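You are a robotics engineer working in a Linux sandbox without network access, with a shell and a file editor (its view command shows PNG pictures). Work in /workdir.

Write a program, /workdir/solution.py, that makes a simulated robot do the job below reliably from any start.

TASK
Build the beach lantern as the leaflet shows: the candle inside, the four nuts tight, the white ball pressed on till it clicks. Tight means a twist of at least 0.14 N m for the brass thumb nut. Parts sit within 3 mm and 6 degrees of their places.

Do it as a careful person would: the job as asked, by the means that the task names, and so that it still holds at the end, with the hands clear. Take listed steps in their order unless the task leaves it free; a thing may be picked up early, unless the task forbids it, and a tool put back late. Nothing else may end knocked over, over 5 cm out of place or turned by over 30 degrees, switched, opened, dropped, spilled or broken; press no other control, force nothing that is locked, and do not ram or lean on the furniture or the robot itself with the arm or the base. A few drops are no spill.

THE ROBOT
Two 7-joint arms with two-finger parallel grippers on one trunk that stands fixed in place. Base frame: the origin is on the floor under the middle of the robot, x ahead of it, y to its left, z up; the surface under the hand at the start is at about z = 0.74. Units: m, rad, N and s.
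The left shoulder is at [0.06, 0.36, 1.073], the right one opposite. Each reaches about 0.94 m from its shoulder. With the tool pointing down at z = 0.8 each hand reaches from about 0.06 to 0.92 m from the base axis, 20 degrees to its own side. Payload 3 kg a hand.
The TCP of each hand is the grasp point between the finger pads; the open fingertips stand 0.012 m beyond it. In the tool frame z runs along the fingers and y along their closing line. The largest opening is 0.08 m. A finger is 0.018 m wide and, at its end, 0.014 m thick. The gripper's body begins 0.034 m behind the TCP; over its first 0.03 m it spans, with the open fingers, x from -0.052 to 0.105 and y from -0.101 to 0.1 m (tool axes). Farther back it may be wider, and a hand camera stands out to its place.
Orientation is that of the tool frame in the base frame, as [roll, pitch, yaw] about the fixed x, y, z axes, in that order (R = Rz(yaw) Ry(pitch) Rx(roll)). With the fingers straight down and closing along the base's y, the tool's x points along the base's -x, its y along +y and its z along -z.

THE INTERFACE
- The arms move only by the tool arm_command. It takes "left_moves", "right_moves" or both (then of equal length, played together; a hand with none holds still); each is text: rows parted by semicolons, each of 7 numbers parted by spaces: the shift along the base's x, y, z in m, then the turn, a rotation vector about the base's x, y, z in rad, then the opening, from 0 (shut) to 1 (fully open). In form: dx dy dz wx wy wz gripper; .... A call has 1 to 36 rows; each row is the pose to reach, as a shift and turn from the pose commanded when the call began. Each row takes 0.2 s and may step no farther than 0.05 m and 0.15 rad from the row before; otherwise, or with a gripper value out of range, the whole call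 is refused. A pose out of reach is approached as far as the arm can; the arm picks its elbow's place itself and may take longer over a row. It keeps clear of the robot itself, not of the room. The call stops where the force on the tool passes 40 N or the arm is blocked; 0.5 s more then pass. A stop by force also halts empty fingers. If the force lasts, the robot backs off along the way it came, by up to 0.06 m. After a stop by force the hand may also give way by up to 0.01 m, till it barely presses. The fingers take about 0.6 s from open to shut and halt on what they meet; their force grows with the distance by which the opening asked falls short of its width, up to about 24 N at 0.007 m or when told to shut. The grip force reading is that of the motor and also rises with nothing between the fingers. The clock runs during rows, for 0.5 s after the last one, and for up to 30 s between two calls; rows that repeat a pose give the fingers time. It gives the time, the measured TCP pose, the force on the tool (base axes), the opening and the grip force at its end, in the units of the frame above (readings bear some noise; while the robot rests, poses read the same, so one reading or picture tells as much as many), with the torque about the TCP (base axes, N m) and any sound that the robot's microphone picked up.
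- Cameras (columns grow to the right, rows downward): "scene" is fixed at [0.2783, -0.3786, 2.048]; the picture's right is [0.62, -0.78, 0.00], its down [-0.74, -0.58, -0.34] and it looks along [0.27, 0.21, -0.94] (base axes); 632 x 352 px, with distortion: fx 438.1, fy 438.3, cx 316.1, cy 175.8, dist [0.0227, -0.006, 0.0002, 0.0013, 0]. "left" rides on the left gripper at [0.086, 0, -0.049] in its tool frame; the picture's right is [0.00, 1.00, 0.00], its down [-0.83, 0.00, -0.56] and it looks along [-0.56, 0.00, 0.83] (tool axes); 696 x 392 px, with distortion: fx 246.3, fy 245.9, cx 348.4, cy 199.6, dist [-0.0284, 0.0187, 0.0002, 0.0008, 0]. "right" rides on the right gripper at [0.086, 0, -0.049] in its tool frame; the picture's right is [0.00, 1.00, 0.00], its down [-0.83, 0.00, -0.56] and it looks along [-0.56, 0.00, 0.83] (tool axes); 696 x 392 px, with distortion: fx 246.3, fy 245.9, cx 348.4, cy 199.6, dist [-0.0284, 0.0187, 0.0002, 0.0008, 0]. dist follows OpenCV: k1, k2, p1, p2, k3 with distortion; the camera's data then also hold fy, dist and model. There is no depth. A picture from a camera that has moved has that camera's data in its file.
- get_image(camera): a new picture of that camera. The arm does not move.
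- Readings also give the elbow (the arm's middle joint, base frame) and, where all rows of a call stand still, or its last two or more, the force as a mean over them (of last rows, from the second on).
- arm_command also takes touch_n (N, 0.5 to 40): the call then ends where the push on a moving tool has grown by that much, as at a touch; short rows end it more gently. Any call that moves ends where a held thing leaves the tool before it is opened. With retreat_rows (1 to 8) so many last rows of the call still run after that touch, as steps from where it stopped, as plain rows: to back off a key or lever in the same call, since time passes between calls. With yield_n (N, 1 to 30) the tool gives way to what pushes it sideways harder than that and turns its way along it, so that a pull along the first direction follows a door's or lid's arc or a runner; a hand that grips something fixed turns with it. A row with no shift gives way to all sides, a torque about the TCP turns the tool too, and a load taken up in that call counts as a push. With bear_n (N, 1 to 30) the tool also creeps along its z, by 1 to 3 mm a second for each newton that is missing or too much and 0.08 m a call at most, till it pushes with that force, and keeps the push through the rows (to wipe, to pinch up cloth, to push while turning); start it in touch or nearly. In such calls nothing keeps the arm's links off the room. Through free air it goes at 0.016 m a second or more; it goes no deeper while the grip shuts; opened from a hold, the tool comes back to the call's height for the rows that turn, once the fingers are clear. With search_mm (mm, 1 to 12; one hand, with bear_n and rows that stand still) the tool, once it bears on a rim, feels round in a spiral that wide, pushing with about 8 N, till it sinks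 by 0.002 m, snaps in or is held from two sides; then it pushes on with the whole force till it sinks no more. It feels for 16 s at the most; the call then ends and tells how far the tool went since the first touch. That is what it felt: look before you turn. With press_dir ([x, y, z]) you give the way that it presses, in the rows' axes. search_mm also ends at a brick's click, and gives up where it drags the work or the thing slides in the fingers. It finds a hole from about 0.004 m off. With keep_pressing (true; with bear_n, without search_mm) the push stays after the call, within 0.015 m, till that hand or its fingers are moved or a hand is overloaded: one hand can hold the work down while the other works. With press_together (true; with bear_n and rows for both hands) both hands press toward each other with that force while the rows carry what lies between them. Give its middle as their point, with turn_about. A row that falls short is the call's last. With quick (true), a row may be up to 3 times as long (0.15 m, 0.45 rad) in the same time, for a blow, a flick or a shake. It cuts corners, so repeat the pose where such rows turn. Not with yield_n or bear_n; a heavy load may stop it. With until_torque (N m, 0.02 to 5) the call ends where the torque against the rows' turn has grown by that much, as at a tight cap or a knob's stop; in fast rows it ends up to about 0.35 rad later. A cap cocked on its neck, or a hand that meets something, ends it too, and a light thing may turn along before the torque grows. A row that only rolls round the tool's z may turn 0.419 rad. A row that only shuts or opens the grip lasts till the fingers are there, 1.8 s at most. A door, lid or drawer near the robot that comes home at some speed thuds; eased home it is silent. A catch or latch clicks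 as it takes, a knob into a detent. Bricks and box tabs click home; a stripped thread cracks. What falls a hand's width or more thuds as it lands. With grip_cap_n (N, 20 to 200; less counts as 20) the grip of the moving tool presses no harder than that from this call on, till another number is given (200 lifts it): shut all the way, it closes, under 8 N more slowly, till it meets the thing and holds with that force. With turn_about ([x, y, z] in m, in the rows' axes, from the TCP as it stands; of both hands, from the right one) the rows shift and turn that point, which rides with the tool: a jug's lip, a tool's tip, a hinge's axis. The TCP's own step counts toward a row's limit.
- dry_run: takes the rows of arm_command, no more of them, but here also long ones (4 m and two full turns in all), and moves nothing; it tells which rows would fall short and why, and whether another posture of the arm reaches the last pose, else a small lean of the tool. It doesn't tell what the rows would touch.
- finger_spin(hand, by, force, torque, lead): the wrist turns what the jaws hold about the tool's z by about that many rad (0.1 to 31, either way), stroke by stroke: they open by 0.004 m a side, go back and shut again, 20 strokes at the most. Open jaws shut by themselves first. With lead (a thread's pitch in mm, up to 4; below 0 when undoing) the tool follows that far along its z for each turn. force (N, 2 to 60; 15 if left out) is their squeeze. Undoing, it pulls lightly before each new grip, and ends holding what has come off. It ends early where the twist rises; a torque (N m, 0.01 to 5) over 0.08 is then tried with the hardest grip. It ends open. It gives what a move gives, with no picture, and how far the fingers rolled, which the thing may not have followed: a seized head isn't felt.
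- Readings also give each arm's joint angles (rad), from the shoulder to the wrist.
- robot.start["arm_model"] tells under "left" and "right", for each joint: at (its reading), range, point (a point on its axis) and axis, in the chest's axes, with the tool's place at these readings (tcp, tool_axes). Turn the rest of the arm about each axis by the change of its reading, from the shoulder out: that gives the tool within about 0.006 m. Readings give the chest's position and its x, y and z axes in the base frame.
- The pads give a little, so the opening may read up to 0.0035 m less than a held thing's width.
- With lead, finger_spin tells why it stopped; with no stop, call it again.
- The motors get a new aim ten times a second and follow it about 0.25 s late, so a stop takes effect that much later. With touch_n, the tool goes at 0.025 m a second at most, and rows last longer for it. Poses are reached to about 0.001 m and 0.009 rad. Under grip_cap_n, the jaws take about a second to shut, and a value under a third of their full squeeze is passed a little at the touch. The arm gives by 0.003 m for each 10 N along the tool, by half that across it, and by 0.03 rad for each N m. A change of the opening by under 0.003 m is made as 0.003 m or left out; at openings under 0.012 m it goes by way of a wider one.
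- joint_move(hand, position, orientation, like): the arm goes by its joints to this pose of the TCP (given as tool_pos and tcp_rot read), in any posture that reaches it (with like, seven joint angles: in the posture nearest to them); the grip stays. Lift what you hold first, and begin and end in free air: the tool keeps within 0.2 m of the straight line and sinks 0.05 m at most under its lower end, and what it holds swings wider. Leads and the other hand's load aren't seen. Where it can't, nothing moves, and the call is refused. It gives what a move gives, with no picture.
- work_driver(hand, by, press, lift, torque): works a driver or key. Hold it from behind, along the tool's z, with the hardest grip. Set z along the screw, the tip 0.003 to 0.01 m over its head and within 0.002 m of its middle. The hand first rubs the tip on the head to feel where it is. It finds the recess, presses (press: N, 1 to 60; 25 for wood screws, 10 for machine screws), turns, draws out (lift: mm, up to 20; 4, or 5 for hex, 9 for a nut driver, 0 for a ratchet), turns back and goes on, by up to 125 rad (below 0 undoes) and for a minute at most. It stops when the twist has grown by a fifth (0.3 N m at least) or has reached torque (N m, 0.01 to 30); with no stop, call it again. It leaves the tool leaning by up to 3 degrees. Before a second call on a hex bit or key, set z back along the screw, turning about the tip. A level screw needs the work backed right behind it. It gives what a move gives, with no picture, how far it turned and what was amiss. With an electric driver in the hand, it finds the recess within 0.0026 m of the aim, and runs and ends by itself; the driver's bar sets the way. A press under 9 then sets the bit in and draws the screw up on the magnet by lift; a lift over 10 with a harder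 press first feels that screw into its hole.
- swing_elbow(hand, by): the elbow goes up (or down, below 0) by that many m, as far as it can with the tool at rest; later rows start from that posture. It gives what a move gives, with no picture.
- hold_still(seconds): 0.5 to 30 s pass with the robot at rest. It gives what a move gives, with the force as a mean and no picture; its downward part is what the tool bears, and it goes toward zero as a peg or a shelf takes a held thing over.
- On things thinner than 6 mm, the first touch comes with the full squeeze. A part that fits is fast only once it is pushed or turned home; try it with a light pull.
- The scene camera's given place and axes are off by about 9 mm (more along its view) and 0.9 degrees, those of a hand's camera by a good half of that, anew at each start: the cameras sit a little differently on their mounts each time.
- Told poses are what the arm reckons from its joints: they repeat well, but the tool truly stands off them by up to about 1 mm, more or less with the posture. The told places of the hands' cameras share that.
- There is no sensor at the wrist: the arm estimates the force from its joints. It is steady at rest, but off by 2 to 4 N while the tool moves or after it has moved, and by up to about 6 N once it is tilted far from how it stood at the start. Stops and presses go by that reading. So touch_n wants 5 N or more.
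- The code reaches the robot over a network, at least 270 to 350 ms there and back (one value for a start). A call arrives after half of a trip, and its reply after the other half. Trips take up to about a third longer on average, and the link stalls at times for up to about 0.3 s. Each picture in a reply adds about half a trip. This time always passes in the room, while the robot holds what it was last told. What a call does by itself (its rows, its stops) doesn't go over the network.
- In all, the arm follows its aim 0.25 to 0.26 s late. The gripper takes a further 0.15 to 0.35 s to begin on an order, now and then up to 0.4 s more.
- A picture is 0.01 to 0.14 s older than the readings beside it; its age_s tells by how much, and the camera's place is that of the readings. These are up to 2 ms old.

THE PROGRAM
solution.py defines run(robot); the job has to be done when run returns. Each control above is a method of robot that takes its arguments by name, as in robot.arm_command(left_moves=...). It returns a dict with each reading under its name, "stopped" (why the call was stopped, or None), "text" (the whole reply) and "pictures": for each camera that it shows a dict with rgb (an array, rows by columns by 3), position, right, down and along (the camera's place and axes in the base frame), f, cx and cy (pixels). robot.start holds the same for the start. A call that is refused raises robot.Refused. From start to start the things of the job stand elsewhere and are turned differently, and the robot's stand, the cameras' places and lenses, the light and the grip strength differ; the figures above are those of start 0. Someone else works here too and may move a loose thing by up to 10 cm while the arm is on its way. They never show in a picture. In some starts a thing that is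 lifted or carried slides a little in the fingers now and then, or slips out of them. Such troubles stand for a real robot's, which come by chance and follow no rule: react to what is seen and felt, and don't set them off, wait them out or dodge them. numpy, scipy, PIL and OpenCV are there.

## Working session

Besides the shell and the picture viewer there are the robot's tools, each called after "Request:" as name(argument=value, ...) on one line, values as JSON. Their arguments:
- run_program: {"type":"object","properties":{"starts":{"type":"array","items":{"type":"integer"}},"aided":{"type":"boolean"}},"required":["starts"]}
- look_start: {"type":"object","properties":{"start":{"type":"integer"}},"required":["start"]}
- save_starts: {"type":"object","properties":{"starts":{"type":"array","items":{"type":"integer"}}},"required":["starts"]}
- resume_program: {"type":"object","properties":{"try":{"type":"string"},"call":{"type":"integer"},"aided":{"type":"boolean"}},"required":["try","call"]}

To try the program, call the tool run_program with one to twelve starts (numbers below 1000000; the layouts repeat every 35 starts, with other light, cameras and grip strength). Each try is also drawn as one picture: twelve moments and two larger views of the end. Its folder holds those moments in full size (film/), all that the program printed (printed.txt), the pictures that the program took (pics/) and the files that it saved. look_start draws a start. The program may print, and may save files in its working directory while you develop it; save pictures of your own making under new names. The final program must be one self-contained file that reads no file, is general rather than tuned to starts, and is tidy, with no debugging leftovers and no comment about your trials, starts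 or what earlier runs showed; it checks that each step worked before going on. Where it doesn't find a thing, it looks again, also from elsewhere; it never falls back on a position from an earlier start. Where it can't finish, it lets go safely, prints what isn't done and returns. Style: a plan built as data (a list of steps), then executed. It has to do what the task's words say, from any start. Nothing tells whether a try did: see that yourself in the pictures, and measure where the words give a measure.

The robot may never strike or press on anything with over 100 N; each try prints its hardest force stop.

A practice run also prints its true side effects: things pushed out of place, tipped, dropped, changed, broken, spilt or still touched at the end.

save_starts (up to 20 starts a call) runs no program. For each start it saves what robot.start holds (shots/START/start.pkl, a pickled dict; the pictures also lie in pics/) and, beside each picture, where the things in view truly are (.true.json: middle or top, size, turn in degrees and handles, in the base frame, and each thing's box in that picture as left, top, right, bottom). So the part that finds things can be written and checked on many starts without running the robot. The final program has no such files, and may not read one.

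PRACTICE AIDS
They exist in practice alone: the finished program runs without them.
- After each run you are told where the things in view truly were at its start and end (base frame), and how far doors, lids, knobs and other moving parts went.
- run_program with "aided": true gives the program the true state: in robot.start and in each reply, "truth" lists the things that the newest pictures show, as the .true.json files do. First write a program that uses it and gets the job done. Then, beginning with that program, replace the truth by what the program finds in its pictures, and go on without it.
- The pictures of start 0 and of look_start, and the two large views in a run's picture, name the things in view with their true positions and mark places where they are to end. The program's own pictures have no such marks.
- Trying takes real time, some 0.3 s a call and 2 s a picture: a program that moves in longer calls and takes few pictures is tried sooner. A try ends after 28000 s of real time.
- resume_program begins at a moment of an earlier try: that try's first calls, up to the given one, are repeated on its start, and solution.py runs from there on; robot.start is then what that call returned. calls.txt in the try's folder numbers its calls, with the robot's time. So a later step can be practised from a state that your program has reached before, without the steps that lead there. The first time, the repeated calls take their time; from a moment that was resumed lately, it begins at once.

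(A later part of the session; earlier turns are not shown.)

```bash
cd /workdir; cat src/40_arm.py src/50_scene.py
```

```text
# ---------------------------------------------------------------------------------------------
# The arms
# ---------------------------------------------------------------------------------------------

PITCH_MM = 0.8
TIGHTENING_TORQUE = 0.22


class Arm:
    """One arm, with what is known of its tool and its camera."""

    def __init__(self, robot, name):
        self.robot, self.name = robot, name
        self.side = 1 if name == "left" else -1
        self.shoulder = np.array([0.06, 0.36 * self.side, 1.073])
        self.home = stance((0.38, 0.38 * self.side, 1.05))
        self.mount_error = np.eye(4)
        self.wood = unit(np.array([1.0, 0.62, 0.27]))
        self.bias = np.eye(4)
        self.opening = FULL_OPENING
        self.held = None
        self.source = None      # the tool pose at which it took what it holds
        self.heard = ""
        self.note(robot.start)
        self.tool = self.reading

    def note(self, reply):
        self.reply = reply
        self.reading = pose(reply[self.name + "_tool_pos"],
                            Rotation.from_euler("xyz", reply[self.name + "_tcp_rot"]).as_matrix())
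        self.gap = reply[self.name + "_finger_gap"]
        self.elbow = np.array(reply[self.name + "_elbow"])
        self.heard += reply.get("heard") or ""

    def look(self):
        """Takes a picture; its camera data also tell best where the tool stands."""
        view = View(self.robot.get_image(camera=self.name)["pictures"][self.name], self)
        self.tool = view.tool
        self.bias = inverse(self.reading) @ view.tool
        return view

    def azimuth(self, tool):
        return np.arctan2(*(tool[:3, 3] - self.shoulder)[1::-1])

    def wrist_turn(self, tool):
        """How far the wrist is turned from the middle of its range."""
        yaw = np.arctan2(-tool[0, 1], tool[1, 1])
        return wrapped(yaw - self.azimuth(tool) + self.side * QUARTER / 2)

    def stretch(self, tool):
        """Distance from the shoulder to the wrist."""
        axis = tool[:3, 2]
        flange = tool[:3, 3] - 0.207 * axis - self.shoulder
        return np.linalg.norm(flange - 0.088 * unit(flange - axis * (flange @ axis)))

    def strain(self, tool):
        """How awkward a pose is, and the way up from it; infinite where the arm can't take it."""
        stretch = max(self.stretch(tool), self.stretch(shifted(tool, (0.99 - tool[2, 3]) * UP)))
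        wrist = abs(self.wrist_turn(tool))
        lean = tool[:2, 2]
        outward, sideways = lean @ turn(self.azimuth(tool) * UP)[:2, :2]
        if (stretch > 0.71 or self.stretch(tool) < 0.25 or wrist > 2.65
                or outward < -0.16 or abs(sideways) > 0.45 or self.side * tool[1, 3] < -0.16):
            return np.inf
        return 15 * max(0, stretch - 0.65) + 0.12 * max(0, wrist - 0.8) ** 2 + 2.5 * np.linalg.norm(lean) + abs(sideways)

    def vantage(self, place, height):
        """A point at the height, about over a place, that is within easy reach and away from the walls."""
        x, y = min(place[0, 3], 0.74), self.side * np.clip(self.side * place[1, 3], -0.13, 0.4)
        offset = np.array([x, y]) - self.shoulder[:2]
        return np.append(self.shoulder[:2] + unit(offset) * np.clip(np.linalg.norm(offset), 0.46, 0.7), height)

    def line(self, start, goal, step):
        """Poses from start to goal, no farther apart than step; the wrist keeps to its range."""
        yaws = [self.wrist_turn(p) + self.azimuth(p) - self.side * QUARTER / 2 for p in (start, goal)]
        lean, last_lean = (turn(-yaw * UP) @ p[:3, :3] for yaw, p in zip(yaws, (start, goal)))
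        swing, shift = turn_vector(last_lean @ lean.T), goal[:3, 3] - start[:3, 3]
        angle = np.hypot(yaws[1] - yaws[0], np.linalg.norm(swing))
        count = max(1, int(np.ceil(max(np.linalg.norm(shift) / step, angle / 0.13))))
        return [pose(start[:3, 3] + k * shift,
                     turn((yaws[0] + k * (yaws[1] - yaws[0])) * UP) @ turn(k * swing) @ lean)
                for k in np.arange(1, count + 1) / count]

    def play(self, poses, **options):
        """Runs one call through the poses and tells whether it was stopped."""
        rows = [(*(p[:3, 3] - self.tool[:3, 3]), *turn_vector(p[:3, :3] @ self.tool[:3, :3].T),
                 self.opening / FULL_OPENING) for p in poses]
        text = "; ".join(" ".join(f"{value:.5f}" for value in row) for row in rows)
        self.note(self.robot.arm_command(**{self.name + "_moves": text}, **options))
        stopped = bool(self.reply["stopped"])
        self.tool = self.reading @ self.bias if stopped or "bear_n" in options else poses[-1]
        return stopped

    def follow(self, poses, **options):
        """Runs through any number of poses and tells whether it was stopped."""
        while poses:
            turned_by = np.cumsum([np.linalg.norm(turn_vector(b[:3, :3] @ a[:3, :3].T))
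                                   for a, b in zip([self.tool] + poses, poses[:36])])
            count = int((turned_by < 3).sum())
            if self.play(poses[:count], **options):
                return True
            poses = poses[count:]
        return False

    def go(self, *goals, step=0.04, first=()):
        """Moves through free air along straight lines, resting at each goal."""
        poses = list(first)
        for goal in goals:
            poses += self.line(poses[-1] if poses else self.tool, goal, step) + [goal]
        if self.follow(poses):
            raise Trouble(f"the {self.name} hand was stopped on its way")
        if np.linalg.norm((self.reading @ self.bias - self.tool)[:3, 3]) > 0.006:
            self.tool = self.reading @ self.bias
            raise Trouble(f"the {self.name} hand fell short")

    def lift_elbow(self):
        """Brings the elbow back up if it has sunk aside, where the forearm could meet a wall."""
        aside = unit(np.cross(UP, carry(self.tool, -0.207 * UP) - self.shoulder))
        if abs((self.elbow - self.shoulder) @ aside) > 0.045:
            self.note(self.robot.swing_elbow(hand=self.name, by=0.3))

    def aim(self, place):
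        """The tool pose that brings the held part into a place.

        The wrist can't make very small turns, so then the part's underside alone is aimed.
        """
        tool = place @ inverse(self.held.place)
        if np.linalg.norm(turn_vector(tool[:3, :3] @ self.tool[:3, :3].T)) < 0.012:
            return pose(place[:3, 3] - self.tool[:3, :3] @ self.held.place[:3, 3], self.tool[:3, :3])
        return tool

    def holds(self):
        """Whether the fingers still have what they took."""
        return self.held is not None and 0.4 * self.held.kind.width < self.gap < self.held.kind.width + 0.005

    def feel(self, goal, step=0.004, force=6):
        """Moves gently to the goal and tells whether it touched something on the way."""
        return self.follow(self.line(self.tool, goal, step) + [goal], touch_n=force)

    def set_fingers(self, opening):
        self.opening = opening
        self.play([self.tool])

    def spin(self, angle):
        """Screws the nut between the fingers down, and rolls the open hand back.

        Gives the angle that the fingers went, and whether the nut grew tight.
        """
        rotation = self.tool[:3, :3]
        self.note(self.robot.finger_spin(hand=self.name, by=angle, force=25, torque=TIGHTENING_TORQUE, lead=PITCH_MM))
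        rolled, tight = abs(self.reply.get("fingers rolled", 0)), "torque asked for" in (self.reply["stopped"] or "")
        self.opening = NUT.opening
        self.look()
        self.go(pose(self.tool[:3, 3], rotation))
        return rolled, tight


# ---------------------------------------------------------------------------------------------
# What stands where, and how much room that leaves
# ---------------------------------------------------------------------------------------------

FILLED = 0.2


class Clutter:
    """Bodies, each a solid with its pose, made ready for clearance checks."""

    def __init__(self, bodies):
        self.bodies = [(solid, inverse(place)) for solid, place in bodies]
        wires = [carry(place, solid.wire) for solid, place in bodies]
        self.boxes = np.array([(wire.min(axis=0), wire.max(axis=0)) for wire in wires])
        self.points = np.vstack(wires)

    def room(self, other, frame, most=0.03):
        """The gap between these bodies and the others, which are placed at the frame."""
        return min(self.gap_to(carry(frame, other.points), most),
                   other.gap_to(carry(inverse(frame), self.points), most))

    def gap_to(self, points, most):
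        points = points[((points > self.boxes.min(axis=(0, 1)) - most) & (points < self.boxes.max(axis=(0, 1)) + most)).all(axis=1)]
        if len(points):
            near = ((self.boxes[:, 0] - most < points.max(axis=0)) & (self.boxes[:, 1] + most > points.min(axis=0))).all(axis=1)
            for k in np.flatnonzero(near):
                solid, into = self.bodies[k]
                most = min(most, solid.distance(carry(into, points)).min())
        return most


def fixed_together(solids):
    return [(solid, np.eye(4)) for solid in solids]


class Scene:
    """The lantern so far, base first, and the loose parts and the fixtures, as last seen."""

    def __init__(self):
        self.lantern, self.loose, self.fixtures = [], [], []
        self.bounds = None
        self.failed = []        # tool poses from which a part could not be taken

    def furnish(self, views):
        """Finds the table's edges, the leaflet and the walls."""
        front, right, left = table_bounds(views)
        leaflet = find_leaflet(views)
        back = leaflet[0, 3] + 0.2
        self.bounds = (front, back - 0.01), (right, left)
        self.fixtures = Part(LEAFLET, leaflet).bodies() + fixed_together(
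            [box((front, back), (right - 0.1, right - 0.005), (TABLE, 1.3)),
             box((back, back + 0.1), (right, left), (TABLE, 1.3))])
        strip = find_strip(views, leaflet)
        if strip is not None:
            self.fixtures += Part(STRIP, strip).bodies()

    def add_racks(self):
        """Takes the racks to lie under the rows of posts and panes."""
        for kind, half_width, overhang, height in ((POST, 0.018, 0.03, 0.01), (PANE, 0.057, 0.03, 0.02)):
            row = np.array([part.place[:2, 3] for part in self.of_kind(kind)])
            if len(row) > 1:
                along = np.linalg.svd(row - row.mean(axis=0))[2][0]
                self.fixtures.append((slab(np.ptp(row @ along) / 2 + overhang, half_width, 0, height),
                                      upright(*row.mean(axis=0), TABLE, np.arctan2(along[1], along[0]))))

    def identify(self, views, held=()):
        """Finds the lantern and the loose parts afresh; each hides its place from those after it."""
        if self.lantern:
            self.find_lantern(views, [np.eye(4)], self.lantern_guesses(views))
        self.loose = []
        bodies = self.fixtures[:1] + [body for part in self.lantern for body in part.bodies()]
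        for kind in (BASE, FRAME, POST, PANE, HOOD, CANDLE, CUP, NUT, BALL):
            missing = self.missing(kind, held)
            for place in find(views, kind, missing, self.bounds, bodies) if missing else []:
                if not self.on_lantern(place):
                    self.loose.append(Part(kind, place))
                    bodies = bodies + self.loose[-1].bodies() * (kind is not FRAME)

    def missing(self, kind, held=()):
        return kind.count - sum(part.kind is kind for part in [*self.lantern, *self.loose, *held])

    def on_lantern(self, place):
        return bool(self.lantern) and np.abs((inverse(self.origin) @ place)[:2, 3]).max() < 0.06

    def lantern_guesses(self, views):
        """Moves that would bring the lantern's uppermost blue plate to where such a plate shows."""
        plate = [part for part in self.lantern if part.kind.tint == "blue"][-1]
        for _, place in candidates(views, replace(plate.kind, rest=plate.place[2, 3] - TABLE), self.bounds)[:3]:
            yield from (way @ inverse(level(plate.place)) for way in ways_round(plate.kind, place))

    def find_lantern(self, views, likely, unlikely):
        """Corrects the lantern's place, starting from guesses at how it has been moved."""
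        def attempt(change):
            parts = [Part(part.kind, change @ part.place) for part in self.lantern]
            near = sorted(views, key=lambda view: apart(view.camera, parts[0].place))[:4]
            correction, fit = refine_together(near, [part for part in parts if part.kind is not PANE], parts[0].place,
                                              (0.005, 0.005, 0.06), (8, 5, 3, 2, 1.5), parts)
            return fit.share - 0.02 * abs(yaw_of(change)), correction @ change

        results = [attempt(change) for change in likely]
        if max(share for share, _ in results) < 0.62:
            results += [attempt(change) for change in unlikely]
        share, change = max(results, key=lambda pair: pair[0])
        if share < 0.42:
            raise Trouble("the lantern is not to be seen")
        self.move_lantern(change)

    def shows_filled(self, views, seat):
        """Whether the views show a part in the seat."""
        _, fit = refine(views, seat.kind, self.origin @ seat.place, (0.001, 0.001, 0.001, FIXED, FIXED, FIXED),
                        (3, 2, 1.5), [body for part in self.lantern if part is not seat.part for body in part.bodies()])
        return fit.share > FILLED

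    def begin_lantern(self, base):
        self.loose.remove(base)
        base.place = upright(*base.place[:2, 3], TABLE, yaw_of(base.place))
        self.lantern = [base] + [Part(ROD, base.place @ upright(*rod, 0)) for rod in RODS]

    def move_lantern(self, change):
        for part in self.lantern:
            part.place = change @ part.place

    @property
    def origin(self):
        """The frame in which the seats are given."""
        return self.lantern[0].place

    def of_kind(self, kind):
        return [part for part in self.loose if part.kind is kind]

    def top(self):
        """The height of the tallest part."""
        return max([TABLE + ROD_TOP] + [part.place[2, 3] + part.kind.shape.height for part in self.lantern])

    def bodies(self, without=None):
        return self.fixtures + [body for part in self.lantern + self.loose if part is not without for body in part.bodies()]

    def misgiving(self, tool):
        """How often a part could not be taken from about this pose."""
        return sum(apart(tool, other) < 0.015 and np.abs(tool - other).max() < 0.4 for other in self.failed)
```

```bash
cd /workdir; cat src/55_planning.py src/90_run.py dev/95_dev.py
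```

```text
# ---------------------------------------------------------------------------------------------
# Choosing grips, places and ways
# ---------------------------------------------------------------------------------------------

HAND_BODY = Clutter(fixed_together(HAND))


class Judge:
    """Rates tool poses for taking or leaving one part: lower is better, infinite won't do."""

    def __init__(self, scene, part):
        self.clutter = Clutter(scene.bodies(without=part))
        self.fingers = Clutter(fixed_together(finger_solids(part.kind.opening)))
        self.known = {}

    def rate(self, arm, tool):
        key = (arm, (tool.round(4) + 0.0).tobytes())
            self.known[key] = arm.strain(tool)
            if self.known[key] < np.inf:
                self.known[key] += self.crowding(tool)

    def crowding(self, tool):
        room = min(self.clutter.room(HAND_BODY, tool), carry(tool, HAND_BODY.points)[:, 2].min() - TABLE)
        if room < 0.004:
            return np.inf
        finger_room = self.clutter.room(self.fingers, shifted(tool, 0.003 * UP), 0.012)
        return np.inf if finger_room < 0.002 else 20 * max(0, 0.02 - room) + 40 * (0.012 - finger_room)


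@dataclass
class Transfer:
    """Which arm takes which part by which grip, and the pose in which it leaves it."""

    cost: float
    arm: Arm
    part: Part
    grip: np.ndarray
    goal: np.ndarray


def leverage(kind, grip):
    """How far from the part's middle a grip holds it; a shift aside counts extra."""
    return np.linalg.norm(grip[:3, 3] - kind.shape.height / 2 * UP) + 0.25 * np.linalg.norm(grip[:2, 3])


def best_transfer(scene, arms, parts, grips, goals):
    """The easiest way to bring one of the parts, by one of the grips, into one of the poses, or None."""
    best = Transfer(np.inf, None, None, None, None)
    for part in parts:
        judge = Judge(scene, part)
        least = min(leverage(part.kind, grip) for grip in grips)
        takes = [(arm.strain(level(part.place) @ grip), arm, grip) for arm in arms for grip in grips]
        for strain, arm, grip in sorted(takes, key=lambda take: take[0]):
            if strain >= best.cost:
                break
            tool = level(part.place) @ grip
            cost = judge.rate(arm, tool) + 40 * (leverage(part.kind, grip) - least) + scene.misgiving(tool)
            for goal in goals if cost < best.cost else []:
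                total = cost + judge.rate(arm, goal @ grip) + 0.1 * abs(arm.wrist_turn(goal @ grip) - arm.wrist_turn(tool))
                if total < best.cost:
                    best = Transfer(total, arm, part, grip, goal)
    return best if best.arm else None


def best_righting(scene, arms, part):
    """The best way to tip a toppled part toward upright, so that it drops onto its foot when let go, or None."""
    judge = Judge(scene, part)
    leaves = [stance(spot[:3, 3] + 0.018 * UP, yaw, tilt)
              for spot in free_spots(scene, part) for yaw in np.arange(12) * np.pi / 6 for tilt in TILTS]
    best = Transfer(np.inf, None, None, None, None)
    for arm, half_turns, askew, tilt in itertools.product(arms, (0, 1), (0, 0.15, -0.15, 0.3, -0.3), TILTS):
        take = stance(part.middle, np.arctan2(*part.place[1::-1, 2]) + half_turns * np.pi + askew, tilt)
        take = take @ pose(min(0, (part.middle[2] - TABLE - lowest_grip(tilt)) / np.cos(tilt)) * UP)
        cost = judge.rate(arm, take) + 3 * abs(askew) + scene.misgiving(take)
        grip = inverse(part.place) @ take
        for leave in leaves if cost < best.cost else []:
            goal = leave @ inverse(grip)
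            total = cost + judge.rate(arm, leave) + 7 * np.arccos(min(1, abs(goal[2, 2])))
            if total < best.cost:
                best = Transfer(total, arm, part, grip, resting(part.kind, goal))
    return best if best.arm else None


def free_spots(scene, part, site=None):
    """A few places on the table, not far off, with room all round for a small part."""
    (front, _), (right, left) = scene.bounds
    points = grid(TABLE, (max(front + 0.08, 0.38), 0.74), (right + 0.16, left - 0.1), 0.02).reshape(-1, 3)
    reach = np.linalg.norm(part.kind.shape.wire[:, :2], axis=1).max()
    bodies = scene.bodies(without=part) + ([] if site is None else Part(BASE, site).bodies())
    others = np.vstack([carry(place, solid.wire) for solid, place in bodies])
    tall = others[:, 2] > TABLE + 0.04
    room, hand_room = (cKDTree(some[:, :2]).query(points[:, :2])[0] for some in (others, others[tall]))
    cost = (np.linalg.norm(points - part.place[:3, 3], axis=1)
            + 8 * np.maximum(0, 0.05 + reach - room) + 4 * np.maximum(0, 0.12 - hand_room))
    spots = []
    for k in np.argsort(cost):
        spot = pose(points[k])
        if len(spots) < 6 and room[k] > max(reach + 0.025, 0.065) and all(apart(spot, other) > 0.05 for other in spots):
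            spots.append(spot)
    return spots


def building_sites(scene, base):
    """Poses for the base, best first, each with the small parts that are in the way there."""
    small = [part for part in scene.loose if part.kind.turns == 0]
    heavy = Clutter(scene.fixtures + [body for part in scene.loose if part not in [base, *small] for body in part.bodies()])
    plate = BASE.shape.solids[0]
    footprint = Clutter(fixed_together([plate]))
    radii = np.array([part.kind.shape.wire[:, 0].max() for part in small])
    centres = np.array([part.place[:3, 3] for part in small]) + 0.01 * UP
    front = scene.bounds[0][0]
    here = level(base.place)
    places = [here] + [upright(*point, yaw) for point in grid(TABLE, (0.44, 0.64), (-0.1, 0.06), 0.01).reshape(-1, 3)
                       for yaw in yaw_of(here) + np.arange(-3, 3) * QUARTER / 6]
    sites = []
    for place in places:
        rods = carry(place, square(0.047, 0))
        reach = np.hypot(rods[:, 0] - 0.06, np.abs(rods[:, 1]) + 0.36).max()
        if reach < 0.75 and np.abs(rods[:, 1]).max() < 0.15 and rods[:, 0].min() > front + 0.05:
            room = heavy.room(footprint, place, 0.06)
            gaps = plate.distance(carry(inverse(place), centres)) - radii
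            if room > (0.012 if place is not here else -np.inf):
                cost = (10 * max(0, reach - 0.7) + 20 * (0.06 - room) + 0.3 * (place is not here)
                        + 3 * np.linalg.norm(place[:2, 3] - (0.52, -0.02))
                        + np.interp(gaps, (0.03, 0.06), (0.7, 0)).sum())
                sites.append((cost, place, [part for part, gap in zip(small, gaps) if gap < 0.03]))
    return [site[1:] for site in sorted(sites, key=lambda site: site[0])]


def clear_way(scene, arm, goal, floor):
    """Waypoints up, across and down to the goal, with all that the hand holds above the floor."""
    held = arm.held.bodies() if arm.held else []
    hand = Clutter(fixed_together(HAND + finger_solids(arm.opening)) + held)
    clutter = Clutter(scene.bodies())
    ends = arm.tool, goal
    hang = max(end[2, 3] - carry(end, hand.points)[:, 2].min() for end in ends)
    lowest = max(floor + hang, min(end[2, 3] for end in ends))
    for margin in (0.02, 0.008, 0.003):
        for height in np.arange(lowest, 1.12, 0.02):
            first, last = (shifted(end, max(0, height - end[2, 3]) * UP) for end in ends)
            needed = min(margin, *(0.8 * clutter.room(hand, end) for end in (first, last)))
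            for back in (0, 0.08, 0.16) if needed > min(margin, 0.009) - 1e-6 else ():
                turning = [shifted(end, -back * heading(arm.azimuth(end))) for end in (first, last)]
                way = [first] + turning * (back > 0) + [last]
                poses = [p for a, b in zip(way, way[1:]) for p in arm.line(a, b, 0.02)]
                if all(clutter.room(hand, p) >= needed for p in poses):
                    return way + [goal]
    raise Trouble(f"there is no clear way for the {arm.name} hand")


# ---------------------------------------------------------------------------------------------
# The plan, in the leaflet's order
# ---------------------------------------------------------------------------------------------

TRIES = 5


def plan():
    """The steps, each with what it does in words, its action and the action's arguments."""
    cup = Seat(CUP, pose(0.017 * UP), BASE_TOP, (BASE, 1))
    candle = Seat(CANDLE, pose(0.0185 * UP), 0.035, (CUP, 1))
    posts = [Seat(POST, upright(*rod, 0.016, (k + 2) * QUARTER), ROD_TOP, (ROD, 1)) for k, rod in enumerate(RODS)]
    panes = [Seat(PANE, upright(0, 0, BASE_TOP, k * QUARTER) @ pose((0, 0.047, 0)), 0.12, (POST, 2)) for k in range(4)]
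    frame = Seat(FRAME, pose(0.12 * UP), ROD_TOP, (ROD, 4), sight=0.04, aside=-0.026)
    nuts = [Seat(NUT, pose((*RODS[k], 0.13)), ROD_TOP, (ROD, 1), proud=0.0063, straight=True, sight=0.018)
            for k in (0, 2, 1, 3)]
    hood = Seat(HOOD, pose(0.123 * UP), 0.13, (FRAME, 1))
    ball = Seat(BALL, pose(0.1686 * UP), 0.179, (HOOD, 1), proud=0.005, straight=True)
    return [
        ("look over the table", Builder.survey),
        ("bring the base within reach", Builder.place_base),
        ("set the cup into the base", Builder.insert, cup),
        ("stand the candle in the cup", Builder.insert, candle),
        *[(f"slide post {k} over its rod", Builder.insert, post) for k, post in enumerate(posts, 1)],
        *[(f"slide pane {k} into its grooves", Builder.insert, pane) for k, pane in enumerate(panes, 1)],
        ("lay the top frame on", Builder.insert, frame),
        *[(f"screw nut {k} on", Builder.screw_on, nut) for k, nut in enumerate(nuts, 1)],
        *[(f"tighten nut {k}", Builder.tighten, nut) for k, nut in enumerate(nuts, 1)],
        ("set the hood into the frame", Builder.insert, hood),
        ("set the ball on the hood's pin", Builder.insert, ball),
        ("press the ball till it clicks", Builder.press_home, ball),
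        ("take the hands away", Builder.withdraw),
    ]


def carry_out(robot, builder, name, action, *arguments):
    """Does a step, looking anew before each further try; tells whether it got done."""
    for attempt in range(TRIES):
        try:
            if attempt:
                builder.look_again()
            action(builder, *arguments)
            return True
        except (Trouble, robot.Refused) as trouble:
            print(f"Could not {name}: {trouble}.")
    return False


def run(robot):
    builder = Builder(robot)
    steps = plan()
    for k, step in enumerate(steps):
        if not carry_out(robot, builder, *step):
            carry_out(robot, builder, *steps[-1])
            print("Not done: " + "; ".join(name for name, *_ in steps[k:-1] or steps[-1:]) + ".")
            return
    print("The lantern is built.")


# ---- dev harness ----
import pickle, base64, zlib, time, traceback
np.set_printoptions(precision=4, suppress=True, linewidth=200)
KINDS = {k.name: k for k in (BASE, ROD, CUP, CANDLE, POST, PANE, FRAME, NUT, HOOD, BALL, LEAFLET, STRIP)}
RESUME = None
STOP_AFTER = None
DEV = dict(calls=0, t=0.0, fits=[], states={})

def log(*a):
    with open("log.txt", "a") as f:
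        print("[%d %.0f]" % (DEV["calls"], DEV["t"]), *a, file=f)

class Counted:
    def __init__(s, robot): s.robot = robot; s.start = robot.start; s.Refused = robot.Refused
    def __getattr__(s, name):
        def call(**k):
            r = getattr(s.robot, name)(**k); DEV["calls"] += 1; DEV["t"] = r.get("t", DEV["t"])
            if name == "get_image":
                for p in r["pictures"].values(): p["call"] = DEV["calls"]
            else:
                h = k.get("hand") or ("left" if "left_moves" in k else "right")
                opts = {a: b for a, b in k.items() if not a.endswith("_moves")}
                extra = {a: b for a, b in r.items() if not a.startswith(("left", "right", "chest", "stopped")) and a not in ("t", "text", "pictures", "truth")}
                DEV.setdefault("trace", []).append((DEV["calls"], h, name, r[h + "_tool_pos"], r[h + "_tcp_rot"], r[h + "_elbow"], r[h + "_joint angles"], r[h + "_contact_force"], r[h + "_finger_gap"]))
                for key in [key for key in extra if key.startswith(("hardest", "stops so far"))]:
                    if DEV.get(key) == extra[key]: del extra[key]
                    else: DEV[key] = extra[key]
                if set(opts) - {"touch_n"} or r.get("stopped") or extra:
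                    why = r.get("stopped") or ""
                    log(h[0].upper(), "" if name == "arm_command" else name, opts if opts != {"touch_n": 6} else "", mm(r[h + "_tool_pos"]), "F", mm(r[h + "_contact_force"], 1),
                        "gap", r[h + "_finger_gap"], "TOUCH" if "as much as was asked" in why else why, extra or "")
            if "truth" in r: DEV["truth"] = r["truth"]
            return r
        return call

_view_init = View.__init__
def _vi(self, picture, arm):
    _view_init(self, picture, arm); self.call = picture.get("call")
View.__init__ = _vi

def mm(v, k=1e3): return ",".join("%g" % (round(x * k, 1) + 0.0) for x in v)
def six(m): return mm(m[:3, 3]) + " " + mm(np.degrees(turn_vector(m[:3, :3])), 1)
def vinfo(v): return (v.call, v.arm.name, v.gap, v.arm.mount_error, v.arm.wood)
_refine, _refine_held = refine, refine_held
def refine(views, kind, place, spreads, windows=(5, 3, 2, 1.5), bodies=()):
    out, fit = _refine(views, kind, place, spreads, windows, bodies)
    if len(views) < 4 and DEV.get("on") and not DEV.get("quiet"):
        DEV["fits"].append(("stand", [vinfo(v) for v in views], kind.name, place, out))
        log("f%d" % (len(DEV["fits"]) - 1), kind.name, mm(out[:3, 3]), "y%.1f" % np.degrees(yaw_of(out)), "d%.1f" % (1e3 * apart(place, out)), "sh %.2f" % fit.shares[-1], fit.count)
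    return out, fit
def refine_held(view, kind, place):
    out, fit = _refine_held(view, kind, place)
    DEV["fits"].append(("held", [vinfo(view)], kind.name, view.tool @ place, view.tool @ out))
    log("f%d" % (len(DEV["fits"]) - 1), "held", kind.name, "d", six(out @ inverse(place)), "sh %.2f" % fit.share, fit.count, "gap", view.gap)
    return out, fit
_together = refine_together
def refine_together(views, parts, about, spreads, windows, around):
    change, fit = _together(views, parts, about, spreads, windows, around)
    DEV["fits"].append(("group", [vinfo(v) for v in views], [(p.kind.name, change @ p.place) for p in parts], [(p.kind.name, p.place) for p in around if p not in parts], None))
    w = change @ about
    if not DEV.get("quiet"): log("f%d" % (len(DEV["fits"]) - 1), "lantern" if spreads[0] > 0.002 else "guide", mm(w[:2, 3]), "y%.1f" % np.degrees(yaw_of(w)), "d", mm((w - about)[:2, 3]), "sh %.2f" % fit.share, fit.count)
    return change, fit
_identify = Scene.identify
def _id(self, views, held=()):
    on = DEV.get("on"); DEV["on"] = False
    _identify(self, views, held); DEV["on"] = on
    DEV.setdefault("surveys", []).append([vinfo(v) for v in views])
    log("FOUND", " ".join("%s:%.0f,%.0f" % (p.kind.name[-4:], *p.place[:2, 3] * 1e3) for p in self.loose))
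Scene.identify = _id
def _quiet(f, tell):
    def g(*a):
        q = DEV.get("quiet"); DEV["quiet"] = True
        try: out = f(*a)
        finally: DEV["quiet"] = q
        if not q and DEV.get("on"): tell(out, *a)
        return out
    return g
refine_nut = _quiet(refine_nut, lambda out, views, *a: len(views) < 4 and log("nut axis z %.2f sh %.2f dark %.2f" % (out[0][2, 2], out[1].share, bore_darkness(views, out[0]))))
Scene.find_lantern = _quiet(Scene.find_lantern, lambda out, sc, *a: log("f%d" % (len(DEV["fits"]) - 1), "LANTERN", mm(sc.origin[:2, 3]), "y%.1f" % np.degrees(yaw_of(sc.origin))))
_offer = Builder.offer
def _of(self, seat):
    arm = _offer(self, seat); log("PROUD %s %.1f" % (seat.kind.name, 1e3 * (arm.tool[2, 3] - DEV["seated"][2, 3]))); return arm
Builder.offer = _of
_filled = Scene.shows_filled
def _fi(self, views, seat):
    DEV["quiet"] = True
    place = self.origin @ seat.place
    out, fit = _refine(views, seat.kind, place, (0.001, 0.001, 0.001, FIXED, FIXED, FIXED), (3, 2, 1.5), [b for p in self.lantern for b in p.bodies()])
    DEV["fits"].append(("stand", [vinfo(v) for v in views], seat.kind.name, place, out))
    ok = _filled(self, views, seat); DEV["quiet"] = False
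    log("f%d" % (len(DEV["fits"]) - 1), "FILLED", seat.kind.name, ok, "%.2f" % fit.share, np.round(fit.shares, 2), fit.count, "d", mm((out - place)[:3, 3])); return ok
Scene.shows_filled = _fi
_line_up = Builder.line_up
def _lu(self, *a):
    s = _line_up(self, *a); DEV["seated"] = s; log("seated", mm(s[:3, 3]), "left to go", mm((s[:3, 3] - a[0].tool[:3, 3])[:2]), "rot", mm(np.degrees(turn_vector(s[:3, :3] @ a[0].tool[:3, :3].T)), 1), a[3] if any(a[3]) else ""); return s
Builder.line_up = _lu

def dump_state(b):
    sc = b.scene
    P = lambda p: {**vars(p), "kind": p.kind.name}
    return dict(arms=[{k: v for k, v in vars(a).items() if k not in ("robot", "reply", "held")} for a in b.arms],
                loose=[P(p) for p in sc.loose], lantern=[P(p) for p in sc.lantern],
                fixtures=[(s.corners, p) for s, p in sc.fixtures],
                overviews=b.overviews, rest={k: v for k, v in vars(sc).items() if k not in ("loose", "lantern", "fixtures")})
def load_state(b, d):
    sc = b.scene
    P = lambda p: Part(**{**p, "kind": KINDS[p["kind"]]})
    for a, v in zip(b.arms, d["arms"]): vars(a).update(v)
    sc.loose = [P(p) for p in d["loose"]]; sc.lantern = [P(p) for p in d["lantern"]]
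    sc.fixtures = [(Solid(c), p) for c, p in d["fixtures"]]; vars(sc).update(d["rest"]); b.overviews = d.get("overviews", 1)

def _wrap(k, name, action):
    def step(b, *args):
        log("STEP", k, name)
        try:
            action(b, *args)
            DEV["states"][k + 1] = (DEV["calls"], dump_state(b))
        except Exception as e:
            log("RAISED", repr(e) if isinstance(e, Trouble) else traceback.format_exc()); raise
        finally:
            DEV["on"] = True
            pickle.dump(DEV, open("dev.pkl", "wb"))
    return step
_plan, _run = plan, run
def run(robot):
    steps = [(name, _wrap(k, name, action), *rest) for k, (name, action, *rest) in enumerate(_plan())]
    first = 0
    if RESUME:
        first, calls, state = pickle.loads(zlib.decompress(base64.b64decode(RESUME)))
        DEV["calls"] = calls; DEV["on"] = True
        init = Builder.__init__
        def resumed(self, robot):
            init(self, robot); load_state(self, state)
            for _, _, *rest in steps[:first]:
                for seat in rest:
                    seat.part = min((p for p in self.scene.lantern if p.kind is seat.kind), key=lambda p: apart(p.place, self.scene.origin @ seat.place))
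        Builder.__init__ = resumed
    globals()["plan"] = lambda: steps[first:STOP_AFTER] + steps[-1:] * bool(STOP_AFTER)
    _run(Counted(robot))
    log("END")
```

```bash
cd /workdir; cat src/60_steps.py
```

```text
# ---------------------------------------------------------------------------------------------
# The steps
# ---------------------------------------------------------------------------------------------

LOOKOUTS = {"left": ((0.38, 0.05), (0.68, 0.05), (0.68, 0.2), (0.68, 0.35), (0.38, 0.3)),
            "right": ((0.38, -0.17), (0.68, -0.17), (0.72, -0.38), (0.38, -0.38))}
VARIATIONS = ((0, 0, 0), (0.03, 0.04, 0.25), (-0.03, 0.02, -0.25))                      # ahead, inward, yaw
CIRCUIT = ((0, 0, 0), (-1.4, 0, 0), (0, 0.3, 0.06), (1.4, 0, 0), (0, -0.4, 0.03))       # yaw, tilt, set back
NUDGES = ((0, 0), (0, 0), (0.001, 0), (-0.001, 0), (0, 0.0008), (0, -0.0008))           # along the tool's x and y
HOVER = 0.06
FREE_THREAD = 34        # how far a nut turns on its rod before it nears the frame


@dataclass(eq=False)
class Seat:
    """Where a part belongs."""

    kind: Kind
    place: np.ndarray           # in the base's frame
    entry: float                # height of its underside where it first meets the lantern
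    guides: tuple               # the kind of part that it has to meet, and how many of the nearest
    proud: float = 0.0018       # how far above its place a light push may leave it
    straight: bool = False      # whether the fingers have to point straight down
    sight: float = 0.028        # how far above the entry it lets the camera see the guides
    aside: float = 0.0          # how far along the tool's x it is held out of the way for that
    part: Part = None           # the part that fills it

    @property
    def grips(self):
        return [grip for grip in self.kind.grips if not self.straight or grip[2, 2] < -0.999]

    @property
    def depth(self):
        return self.entry - self.place[2, 3]


class Builder:
    """The robot at work on the lantern."""

    def __init__(self, robot):
        self.arms = [Arm(robot, "left"), Arm(robot, "right")]
        self.scene = Scene()
        self.overviews = 0
        self.offered = None     # the seat over which a part was last held

    # Getting about

    def steer(self, arm, goal, floor=None):
        arm.lift_elbow()
        if self.scene.fixtures:
            arm.go(*clear_way(self.scene, arm, goal, floor or self.scene.top() + 0.02))
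        else:
            arm.go(goal)

    def park(self, but=None):
        for arm in self.arms:
            if arm is not but and apart(arm.tool, arm.home) > 0.01:
                self.steer(arm, arm.home)

    def travel(self, arm, goal, floor=None):
        self.park(but=arm)
        self.steer(arm, goal, floor)

    def rise(self, arm):
        """Goes straight up, gently at first, till the hand and its load are above all parts."""
        hang = arm.held.kind.shape.height + 0.012 if arm.held else 0.015
        lift = self.scene.top() + 0.02 + hang - arm.tool[2, 3]
        if lift > 0.002:
            gentle = arm.line(arm.tool, shifted(arm.tool, min(lift, 0.03) * UP), 0.01)
            arm.go(shifted(arm.tool, lift * UP), step=0.03, first=gentle)

    # Looking

    def tour(self, arm, stances):
        """Takes a picture from each of the stances, which are above everything."""
        if not arm.held:
            arm.opening = FULL_OPENING
        views = []
        for tool in stances:
            self.travel(arm, tool)
            views.append(arm.look())
        return views

    def overview(self):
        """Pictures of the whole table, from other places than the last time."""
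        ahead, inward, yaw = VARIATIONS[self.overviews % len(VARIATIONS)]
        self.overviews += 1
        return [view for arm in self.arms for view in self.tour(
            arm, [stance((x + ahead, y - arm.side * inward, 1.05), yaw) for x, y in LOOKOUTS[arm.name]])]

    def circuit(self, arm, place, height, steps=CIRCUIT):
        """Pictures of one place from several sides."""
        centre = arm.vantage(place, height)
        azimuth = arm.azimuth(pose(centre))
        return self.tour(arm, [stance(centre - back * heading(azimuth), azimuth + yaw, tilt) for yaw, tilt, back in steps])

    def survey(self):
        """Calibrates the hand cameras on the blue plates, and finds the fixtures and the parts."""
        views = self.overview()
        for arm in self.arms:
            arm.wood = unit(np.median([view.wood for view in views if view.arm is arm], axis=0))
        plates = [(kind, likeliest(views, kind, ((0.3, 1.0), (-0.6, 0.36)))) for kind in (BASE, FRAME)]
        for arm in reversed(self.arms):
            views += self.circuit(arm, plates[0][1], 0.93)
        if calibrate(views, plates).share < 0.7:
            raise Trouble("the pictures don't agree with each other")
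        self.scene.furnish(views)
        self.scene.identify(views)
        self.scene.add_racks()

    def look_again(self):
        """Gets the hands clear and finds everything anew."""
        for arm in self.arms:
            if arm.held and not arm.holds():
                self.let_go(arm)
            self.rise(arm)
        if self.scene.fixtures:
            self.scene.identify(self.overview(), self.in_hand())

    def in_hand(self):
        return [arm.held for arm in self.arms if arm.held]

    def loose(self, kind):
        parts = self.scene.of_kind(kind)
        if not parts:
            raise Trouble(f"no {kind.name} is to be seen")
        return parts

    def confirm(self, views, part):
        """Corrects a loose part's place from close by."""
        bodies = self.scene.bodies(without=part)
        place, fit = refine(views, part.kind, part.place, (0.004, 0.004, *part.play), (8, 5, 3, 2, 1.5), bodies)
        if fit.shares[-1] < 0.4:
            raise Trouble(f"the {part.kind.name} is not where it was")
        if part.kind is NUT and abs(refine_nut(views, place, bodies)[0][:3, 2] @ place[:3, 2]) < 0.93:
            raise Trouble("the nut does not lie as it did")
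        part.place = place

    def check_hold(self, arm):
        """Measures how the part sits in the fingers; gives the picture."""
        if not arm.holds():
            raise Trouble(f"the {arm.held.kind.name} is not in the fingers")
        view = arm.look()
        arm.held.place = refine_held(view, arm.held.kind, arm.held.place)
        return view

    def sight_seat(self, view, seat):
        """Corrects the lantern's place from a picture, and gives the seat's by its guides."""
        scene = self.scene
        around = scene.lantern + ([Part(view.held.kind, view.tool @ view.arm.held.place)] if view.held else [])
        change, fit = refine_together([view], [part for part in scene.lantern if part.kind is not PANE], scene.origin,
                                      (0.003, 0.003, 0.02), (6, 4, 3, 2, 1.5), around)
        if fit.share < 0.4:
            raise Trouble("the lantern is not where it was")
        scene.move_lantern(change)
        place = scene.origin @ seat.place
        kind, count = (seat.kind, 1) if seat.part else seat.guides
        guides = sorted((part for part in scene.lantern if part.kind is kind), key=lambda part: apart(part.place, place))
        change, _ = refine_together([view], guides[:count], place, (0.001, 0.001, 0.01 if count > 1 else FIXED),
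                                    (3, 2, 1.5), around)
        return change @ place

    def follow_lantern(self, arm, seat):
        """Finds the lantern after the hand round a nut may have dragged it; gives the angle that it turned."""
        view = arm.look()
        before, nut = self.scene.origin, (self.scene.origin @ seat.place)[:2, 3]
        guesses = [upright(*view.tool[:2, 3], 0, angle) @ pose((*-nut, 0)) for angle in np.arange(0.16, -1.2, -0.08)]
        self.scene.find_lantern([view], guesses[1:4], guesses[:1] + guesses[4:])
        return abs(yaw_of(self.scene.origin @ inverse(before)))

    # Handling loose parts

    def pick(self, transfer):
        arm, part = transfer.arm, transfer.part
        arm.opening = part.kind.opening
        self.travel(arm, shifted(part.settled @ transfer.grip, HOVER * UP))
        views = []
        for height in (0.02, 0):
            views.append(arm.look())
            self.confirm(views, part)
            tool = part.settled @ transfer.grip
            if arm.feel(shifted(tool, height * UP)):
                self.scene.failed.append(tool)
                raise Trouble(f"the hand met something on its way to the {part.kind.name}")
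        arm.set_fingers(0)
        self.scene.loose.remove(part)
        arm.held, arm.source = Part(part.kind, inverse(transfer.grip)), tool
        if not arm.holds():
            self.scene.failed.append(tool)
            raise Trouble(f"the fingers missed the {part.kind.name}")

    def let_go(self, arm):
        arm.set_fingers(arm.held.kind.opening)
        arm.held = None

    def set_down(self, arm, tool):
        """Lowers the held part at about the tool pose till it is borne, and leaves it there."""
        self.travel(arm, shifted(tool, 0.035 * UP), TABLE + 0.035)
        arm.feel(shifted(tool, -0.004 * UP), step=0.002)
        self.let_go(arm)
        self.rise(arm)

    def put_back(self):
        for arm in self.arms:
            if arm.held:
                self.set_down(arm, arm.source)

    def move(self, part, spots):
        """Stands a part in one of the spots on the table."""
        goals = [way for spot in spots for way in ways_round(part.kind, spot)]
        transfer = best_transfer(self.scene, self.arms, [part], part.kind.grips, goals)
        if not part.kind.turns and (transfer is None or transfer.cost > 4):
            transfer = best_transfer(self.scene, self.arms, [part], cramped_grips(part.kind), goals)
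        if transfer is None:
            raise Trouble(f"the {part.kind.name} can't be reached")
        self.pick(transfer)
        self.set_down(transfer.arm, transfer.goal @ transfer.grip)
        part.place = transfer.goal
        self.scene.loose.append(part)
        self.confirm([transfer.arm.look()], part)

    def stand_up(self, part):
        transfer = best_righting(self.scene, self.arms, part)
        if transfer is None:
            raise Trouble(f"the toppled {part.kind.name} can't be reached")
        self.pick(transfer)
        self.set_down(transfer.arm, transfer.goal @ transfer.grip)
        self.look_again()

    def fetch(self, seat):
        """Picks up a part for the seat, unless a hand has one; gives the arm and the part's way round."""
        scene = self.scene
        for _ in range(4):
            place = scene.origin @ seat.place
            goals = ways_round(seat.kind, place)
            for arm in self.arms:
                if arm.held:
                    judge = Judge(scene, arm.held)
                    cost, k = min((judge.rate(arm, goal @ inverse(arm.held.place)), k) for k, goal in enumerate(goals))
                    if cost < np.inf and (not seat.straight or arm.held.place[2, 2] < -0.998):
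                        return arm, inverse(place) @ goals[k]
                    self.put_back()
                    self.look_again()
            parts = self.loose(seat.kind)
            transfer = best_transfer(scene, self.arms, [part for part in parts if part.stands], seat.grips, goals)
            if transfer:
                self.pick(transfer)
                self.rise(transfer.arm)
                return transfer.arm, inverse(place) @ transfer.goal
            if parts[0].stands:
                self.move(parts[0], free_spots(scene, parts[0]))
            else:
                self.stand_up(parts[0])
        raise Trouble(f"no grip on the {seat.kind.name} suits its place")

    # Working on the lantern

    def line_up(self, arm, seat, way, nudge):
        """Brings the held part to just above its entry; gives the tool pose that would seat it."""
        place = self.scene.origin @ seat.place
        seated = place @ way @ inverse(arm.held.place) @ pose((seat.aside, 0, 0))
        self.travel(arm, shifted(seated, (self.scene.top() + seat.sight + 0.002 - place[2, 3]) * UP))
        self.offered = seat
        for height, aside in ((seat.sight, seat.aside), (0.006, 0)):
            place = self.sight_seat(self.check_hold(arm), seat)
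            seated = arm.aim(place @ way) @ pose((nudge[0] + aside, nudge[1], 0))
            if arm.feel(shifted(seated, (seat.depth + height) * UP)):
                raise Trouble(f"the {seat.kind.name} met something above its place")
        arm.look()
        return arm.aim(place @ way) @ pose((*nudge, 0))

    def offer(self, seat):
        """Lowers a part into the seat as far as a light push takes it; gives the arm that holds it."""
        arm, way = self.fetch(seat)
        for nudge in NUDGES:
            seated = self.line_up(arm, seat, way, nudge)
            if not arm.feel(shifted(seated, (seat.depth - 0.006) * UP), step=0.0015):
                arm.feel(shifted(seated, -0.006 * UP), step=0.003, force=10)
            if arm.look().tool[2, 3] - seated[2, 3] < seat.proud:
                return arm
            arm.go(shifted(arm.tool, (seated[2, 3] + seat.depth + 0.02 - arm.tool[2, 3]) * UP), step=0.008)
        raise Trouble(f"the {seat.kind.name} won't go in")

    def accept(self, views, seat):
        """Counts the seat's part to the lantern, if the views show it there."""
        if self.scene.shows_filled(views, seat):
            seat.part = Part(seat.kind, self.scene.origin @ seat.place)
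            self.scene.lantern.append(seat.part)

    def is_filled(self, seat):
        """Whether the seat has its part; looks, if the part has gone missing over it."""
        if not seat.part and self.offered is seat and self.scene.missing(seat.kind, self.in_hand()):
            place = self.scene.origin @ seat.place
            arm = min(self.arms, key=lambda arm: np.linalg.norm(arm.shoulder - place[:3, 3]))
            self.accept(self.circuit(arm, place, self.scene.top() + 0.07, CIRCUIT[::2]), seat)
        return seat.part is not None

    def leave(self, arm, seat):
        """Takes the open hand off a part, and checks that the part has stayed in its seat."""
        arm.go(shifted(arm.tool, 0.012 * UP), step=0.006)
        views = [arm.look()]
        self.rise(arm)
        self.accept(views + [arm.look()], seat)
        if not seat.part:
            raise Trouble(f"the {seat.kind.name} does not show in its place")

    def hover(self, seat, height, opening):
        """Brings the handier hand straight down to a height over the origin of a seat's part."""
        judge = Judge(self.scene, seat.part)
        cost, arm, tool = min(((judge.rate(arm, tool), arm, tool) for arm in self.arms for tool in
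                               (stance(seat.part.place[:3, 3] + height * UP, yaw) for yaw in np.arange(24) * np.pi / 12)),
                              key=lambda option: option[0])
        if cost == np.inf:
            raise Trouble(f"the {seat.kind.name} can't be reached")
        arm.opening = FULL_OPENING / 2
        self.travel(arm, shifted(tool, 0.04 * UP))
        for above in (0.02, 0):
            place = self.sight_seat(arm.look(), seat)
            arm.opening = arm.opening if above else opening
            if arm.feel(pose(place[:3, 3] + (height + above) * UP, tool[:3, :3])):
                raise Trouble(f"the hand met something on its way to the {seat.kind.name}")
        return arm

    # The steps of the plan

    def place_base(self):
        """Brings the base to where both hands reach all of it."""
        scene = self.scene
        if self.in_hand():
            self.put_back()
            self.look_again()
        base = self.loose(BASE)[0]
        for site, in_the_way in building_sites(scene, base)[:1]:
            for part in in_the_way:
                self.move(part, free_spots(scene, part, site))
            if apart(site, base.place) > 0.001:
                self.move(base, [site])
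            return scene.begin_lantern(base)
        raise Trouble("there is no room to build in")

    def insert(self, seat):
        if not self.is_filled(seat):
            arm = self.offer(seat)
            self.let_go(arm)
            self.leave(arm, seat)

    def screw_on(self, seat):
        """Runs a nut down its rod till it is just short of the frame."""
        if self.is_filled(seat):
            return
        arm = self.offer(seat)
        arm.held = None
        remaining = FREE_THREAD
        for _ in range(4):
            rolled, tight = arm.spin(min(remaining, 18))
            remaining -= rolled
            if tight or remaining < 0.5:
                break
        self.follow_lantern(arm, seat)
        self.leave(arm, seat)

    def tighten(self, seat):
        """Turns a nut by short strokes till it has been found tight twice in a row."""
        arm = self.hover(seat, lowest_grip(0) + 0.0005, NUT.opening)
        tight_before = False
        for _ in range(20):
            rolled, tight = arm.spin(1.0)
            if self.follow_lantern(arm, seat) > 0.4:
                raise Trouble("the lantern turns with the nut")
            if tight and tight_before and rolled < 0.3:
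                return self.rise(arm)
            tight_before = tight
        raise Trouble("the nut does not grow tight")

    def press_home(self, seat):
        """Presses on the ball with the shut fingertips till it clicks."""
        def clicked():
            return any("snap" in arm.heard for arm in self.arms)

        if not clicked():
            arm = self.hover(seat, seat.kind.shape.height + 0.024, 0)
            for force in (28, 36):
                if not clicked():
                    arm.feel(shifted(arm.tool, -0.03 * UP), step=0.0015, force=force)
            self.rise(arm)
        if not clicked():
            raise Trouble("no click was heard")

    def withdraw(self):
        """Puts back whatever a hand holds, and takes the hands away."""
        for arm in self.arms:
            if arm.held and not arm.holds():
                self.let_go(arm)
            self.rise(arm)
        self.put_back()
        self.park()
```

```bash
cd /workdir; cat tools/plan.py; cat tools/build.py; cat tools/lg.sh; cat tools/sub.py; cat tools/tr.py; ls; ls runs 2>/dev/null | tail -30
```

```text
"""plan.py [layouts]: the real Builder with ideal arms on the saved scenes"""
exec(open('/workdir/tools/data.py').read())
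KINDS={k.name:k for k in (BASE,CUP,CANDLE,POST,PANE,FRAME,NUT,HOOD,BALL)}
class R:
    start={f'{h}_{k}':v for h in('left','right') for k,v in (('tool_pos',[0.38,0.38 if h=='left' else -0.38,1.05]),('tcp_rot',[np.pi,0,np.pi]),('finger_gap',0.08),('elbow',[0,0,0]))}
OUT=[]
def _play(s,poses,**o):
    worst=max(s.stretch(p) for p in poses)
    if worst>0.715: OUT.append('STRETCH%.2f'%worst)
    s.tool=s.reading=poses[-1]; return False
class FV:
    def __init__(s,arm): s.tool=arm.tool; s.arm=arm
Arm.play=_play; Arm.look=lambda s:FV(s); Arm.holds=lambda s:s.held is not None; Arm.lift_elbow=lambda s:None
def _spin(s,a): return (0.1,True)
Arm.spin=_spin
Builder.confirm=lambda *a:None; Builder.check_hold=lambda s,arm:None; Builder.sight_seat=lambda s,v,seat:s.scene.origin@seat.place
Builder.follow_lantern=lambda *a:0; Scene.shows_filled=lambda *a:True; Scene.identify=lambda *a:None
_pick=Builder.pick
def pick(s,t):
    if t.cost>2.2 or VERB: OUT.append('%s %s%.1f/%.0f'%(t.part.kind.name[-4:],t.arm.name[0],t.cost,1e3*Judge(s.scene,t.part).clutter.room(HAND_BODY,t.part.settled@t.grip)))
    s.last=t; _pick(s,t)
Builder.pick=pick
_move=Builder.move
def move(s,p,spots):
    if p.kind is not BASE: OUT.append('move %s %.2f,%.2f'%(p.kind.name[-4:],*p.place[:2,3]))
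    else: OUT.append('site %.2f,%.2f'%tuple(spots[0][:2,3]))
    _move(s,p,spots)
Builder.move=move
_su=Builder.stand_up
def su(s,p):
    _su(s,p); g=s.last.goal; OUT.append('right %.0f>%.0f'%(np.degrees(np.arccos(abs(p.place[2,2]))),np.degrees(np.arccos(min(1,abs(g[2,2]))))))
    s.scene.loose.append(Part(NUT,upright(*g[:2,3],TABLE)))
Builder.stand_up=su
_ph=Builder.press_home
def ph(s,seat):
    try: _ph(s,seat)
    except Trouble as e:
        if 'click' not in str(e): raise
Builder.press_home=ph
VERB=os.environ.get('V')
def scene(s):
    d=pickle.load(open(f'/workdir/tools/scenes/{s}.pkl','rb')); sc=Scene(); sc.bounds=d['bounds']; sc.fixtures=[(Solid(c),p) for c,p in d['fixtures']]
    sc.loose=[Part(KINDS[n],p) for n,p in d['parts']]; return sc
def job(s):
    t0=time.time(); OUT.clear(); b=Builder(R); b.scene=scene(s)
    for name,action,*args in plan()[1:]:
        try: action(b,*args)
        except Trouble as e:
            OUT.append('FAIL %s: %s %s'%(name,e,[p.place[:2,3] for p in b.scene.of_kind(args[0].kind)] if args else '')); break
    return '%d %s %.0fs'%(s,'|'.join(OUT),time.time()-t0)
if __name__=='__main__':
    import multiprocessing as mp
    for r in mp.Pool(2).imap(job,[int(a) for a in sys.argv[1:]] or [s for s in range(35) if os.path.exists(f'/workdir/tools/scenes/{s}.pkl')]): print(r,flush=True)
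"""build.py [final] [stop=N] [from=RUNDIR:STEP] [extra=file]"""
import sys,glob,pickle,base64,zlib
o=dict((a.split('=',1)+[1])[:2] for a in sys.argv[1:])
s=''.join(open(f).read() for f in sorted(glob.glob('/workdir/src/*.py')))
if 'final' not in o:
    d=open('/workdir/dev/95_dev.py').read()
    if 'stop' in o: d=d.replace('STOP_AFTER = None','STOP_AFTER = '+o['stop'])
    if 'from' in o:
        r,k=o['from'].split(':'); calls,state=pickle.load(open(f'/workdir/runs/{r}/dev.pkl','rb'))['states'][int(k)]
        d=d.replace('RESUME = None','RESUME = %r'%base64.b64encode(zlib.compress(pickle.dumps((int(k),calls,state)))))
        print('resume',r,'call',calls)
    if 'extra' in o: s+=open(o['extra']).read()
    s+=d
open('/workdir/solution.py','w').write(s); compile(s,'solution.py','exec')
#!/bin/bash
# lg.sh RUN [tail lines] [grep]
sed 's/arm_command//; s/{.touch_n.: 6}//; s/stop: None//; s/ {}//; s/stop: stopped in row \([0-9]*\) ([a-z]* hand): the force on the tool changed by as much as was asked/TOUCH \1/; s/  */ /g; s/\[ /[/g; s/-0\. /0 /g; s/\b0\. /0 /g' /workdir/runs/$1/log.txt | grep -E "${3:-.}" | tail -${2:-20} | cut -c1-${W:-220}
def sub(p,*pairs):
    p=p if p.startswith('/') else '/workdir/src/'+p; s=open(p).read()
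    for a,b in zip(pairs[::2],pairs[1::2]):
        assert a in s,(p,a); s=s.replace(a,b,1)
    open(p,'w').write(s)
def between(p,start,end,new):
    p=p if p.startswith('/') else '/workdir/src/'+p; s=open(p).read(); a=s.index(start); b=s.index(end,a+1) if end else len(s)
    open(p,'w').write(s[:a]+new+s[b:])
import pickle,sys,numpy as np
from scipy.spatial.transform import Rotation as R
np.set_printoptions(precision=2,suppress=True,linewidth=200)
D=pickle.load(open(f'/workdir/runs/{sys.argv[1]}/dev.pkl','rb'))
a,b=int(sys.argv[2]),int(sys.argv[3]); hand=sys.argv[4] if len(sys.argv)>4 else 'right'
for c,h,name,p,rot,el,j,F,gap in D['trace']:
    if a<=c<=b and h==hand:
        M=R.from_euler('xyz',rot).as_matrix()
        print(c,name[:5],np.array(p),'yaw %.2f'%np.arctan2(-M[0,1],M[1,1]),'z',M[:,2],'el',np.array(el),'j',np.array(j))
dev
exp
pics
runs
shots
solution.py
src
start0
tools
view
010_start4
011_start16
011_start3
011_start30
011_start4
012_start30
013_start30
014_start30
015_start12
015_start14
015_start15
015_start17
015_start18
015_start2
015_start5
015_start6
015_start8
016_start20
016_start23
016_start24
016_start26
016_start28
016_start29
016_start31
016_start33
016_start34
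017_start0
018_start35
018_start40
018_start64
```

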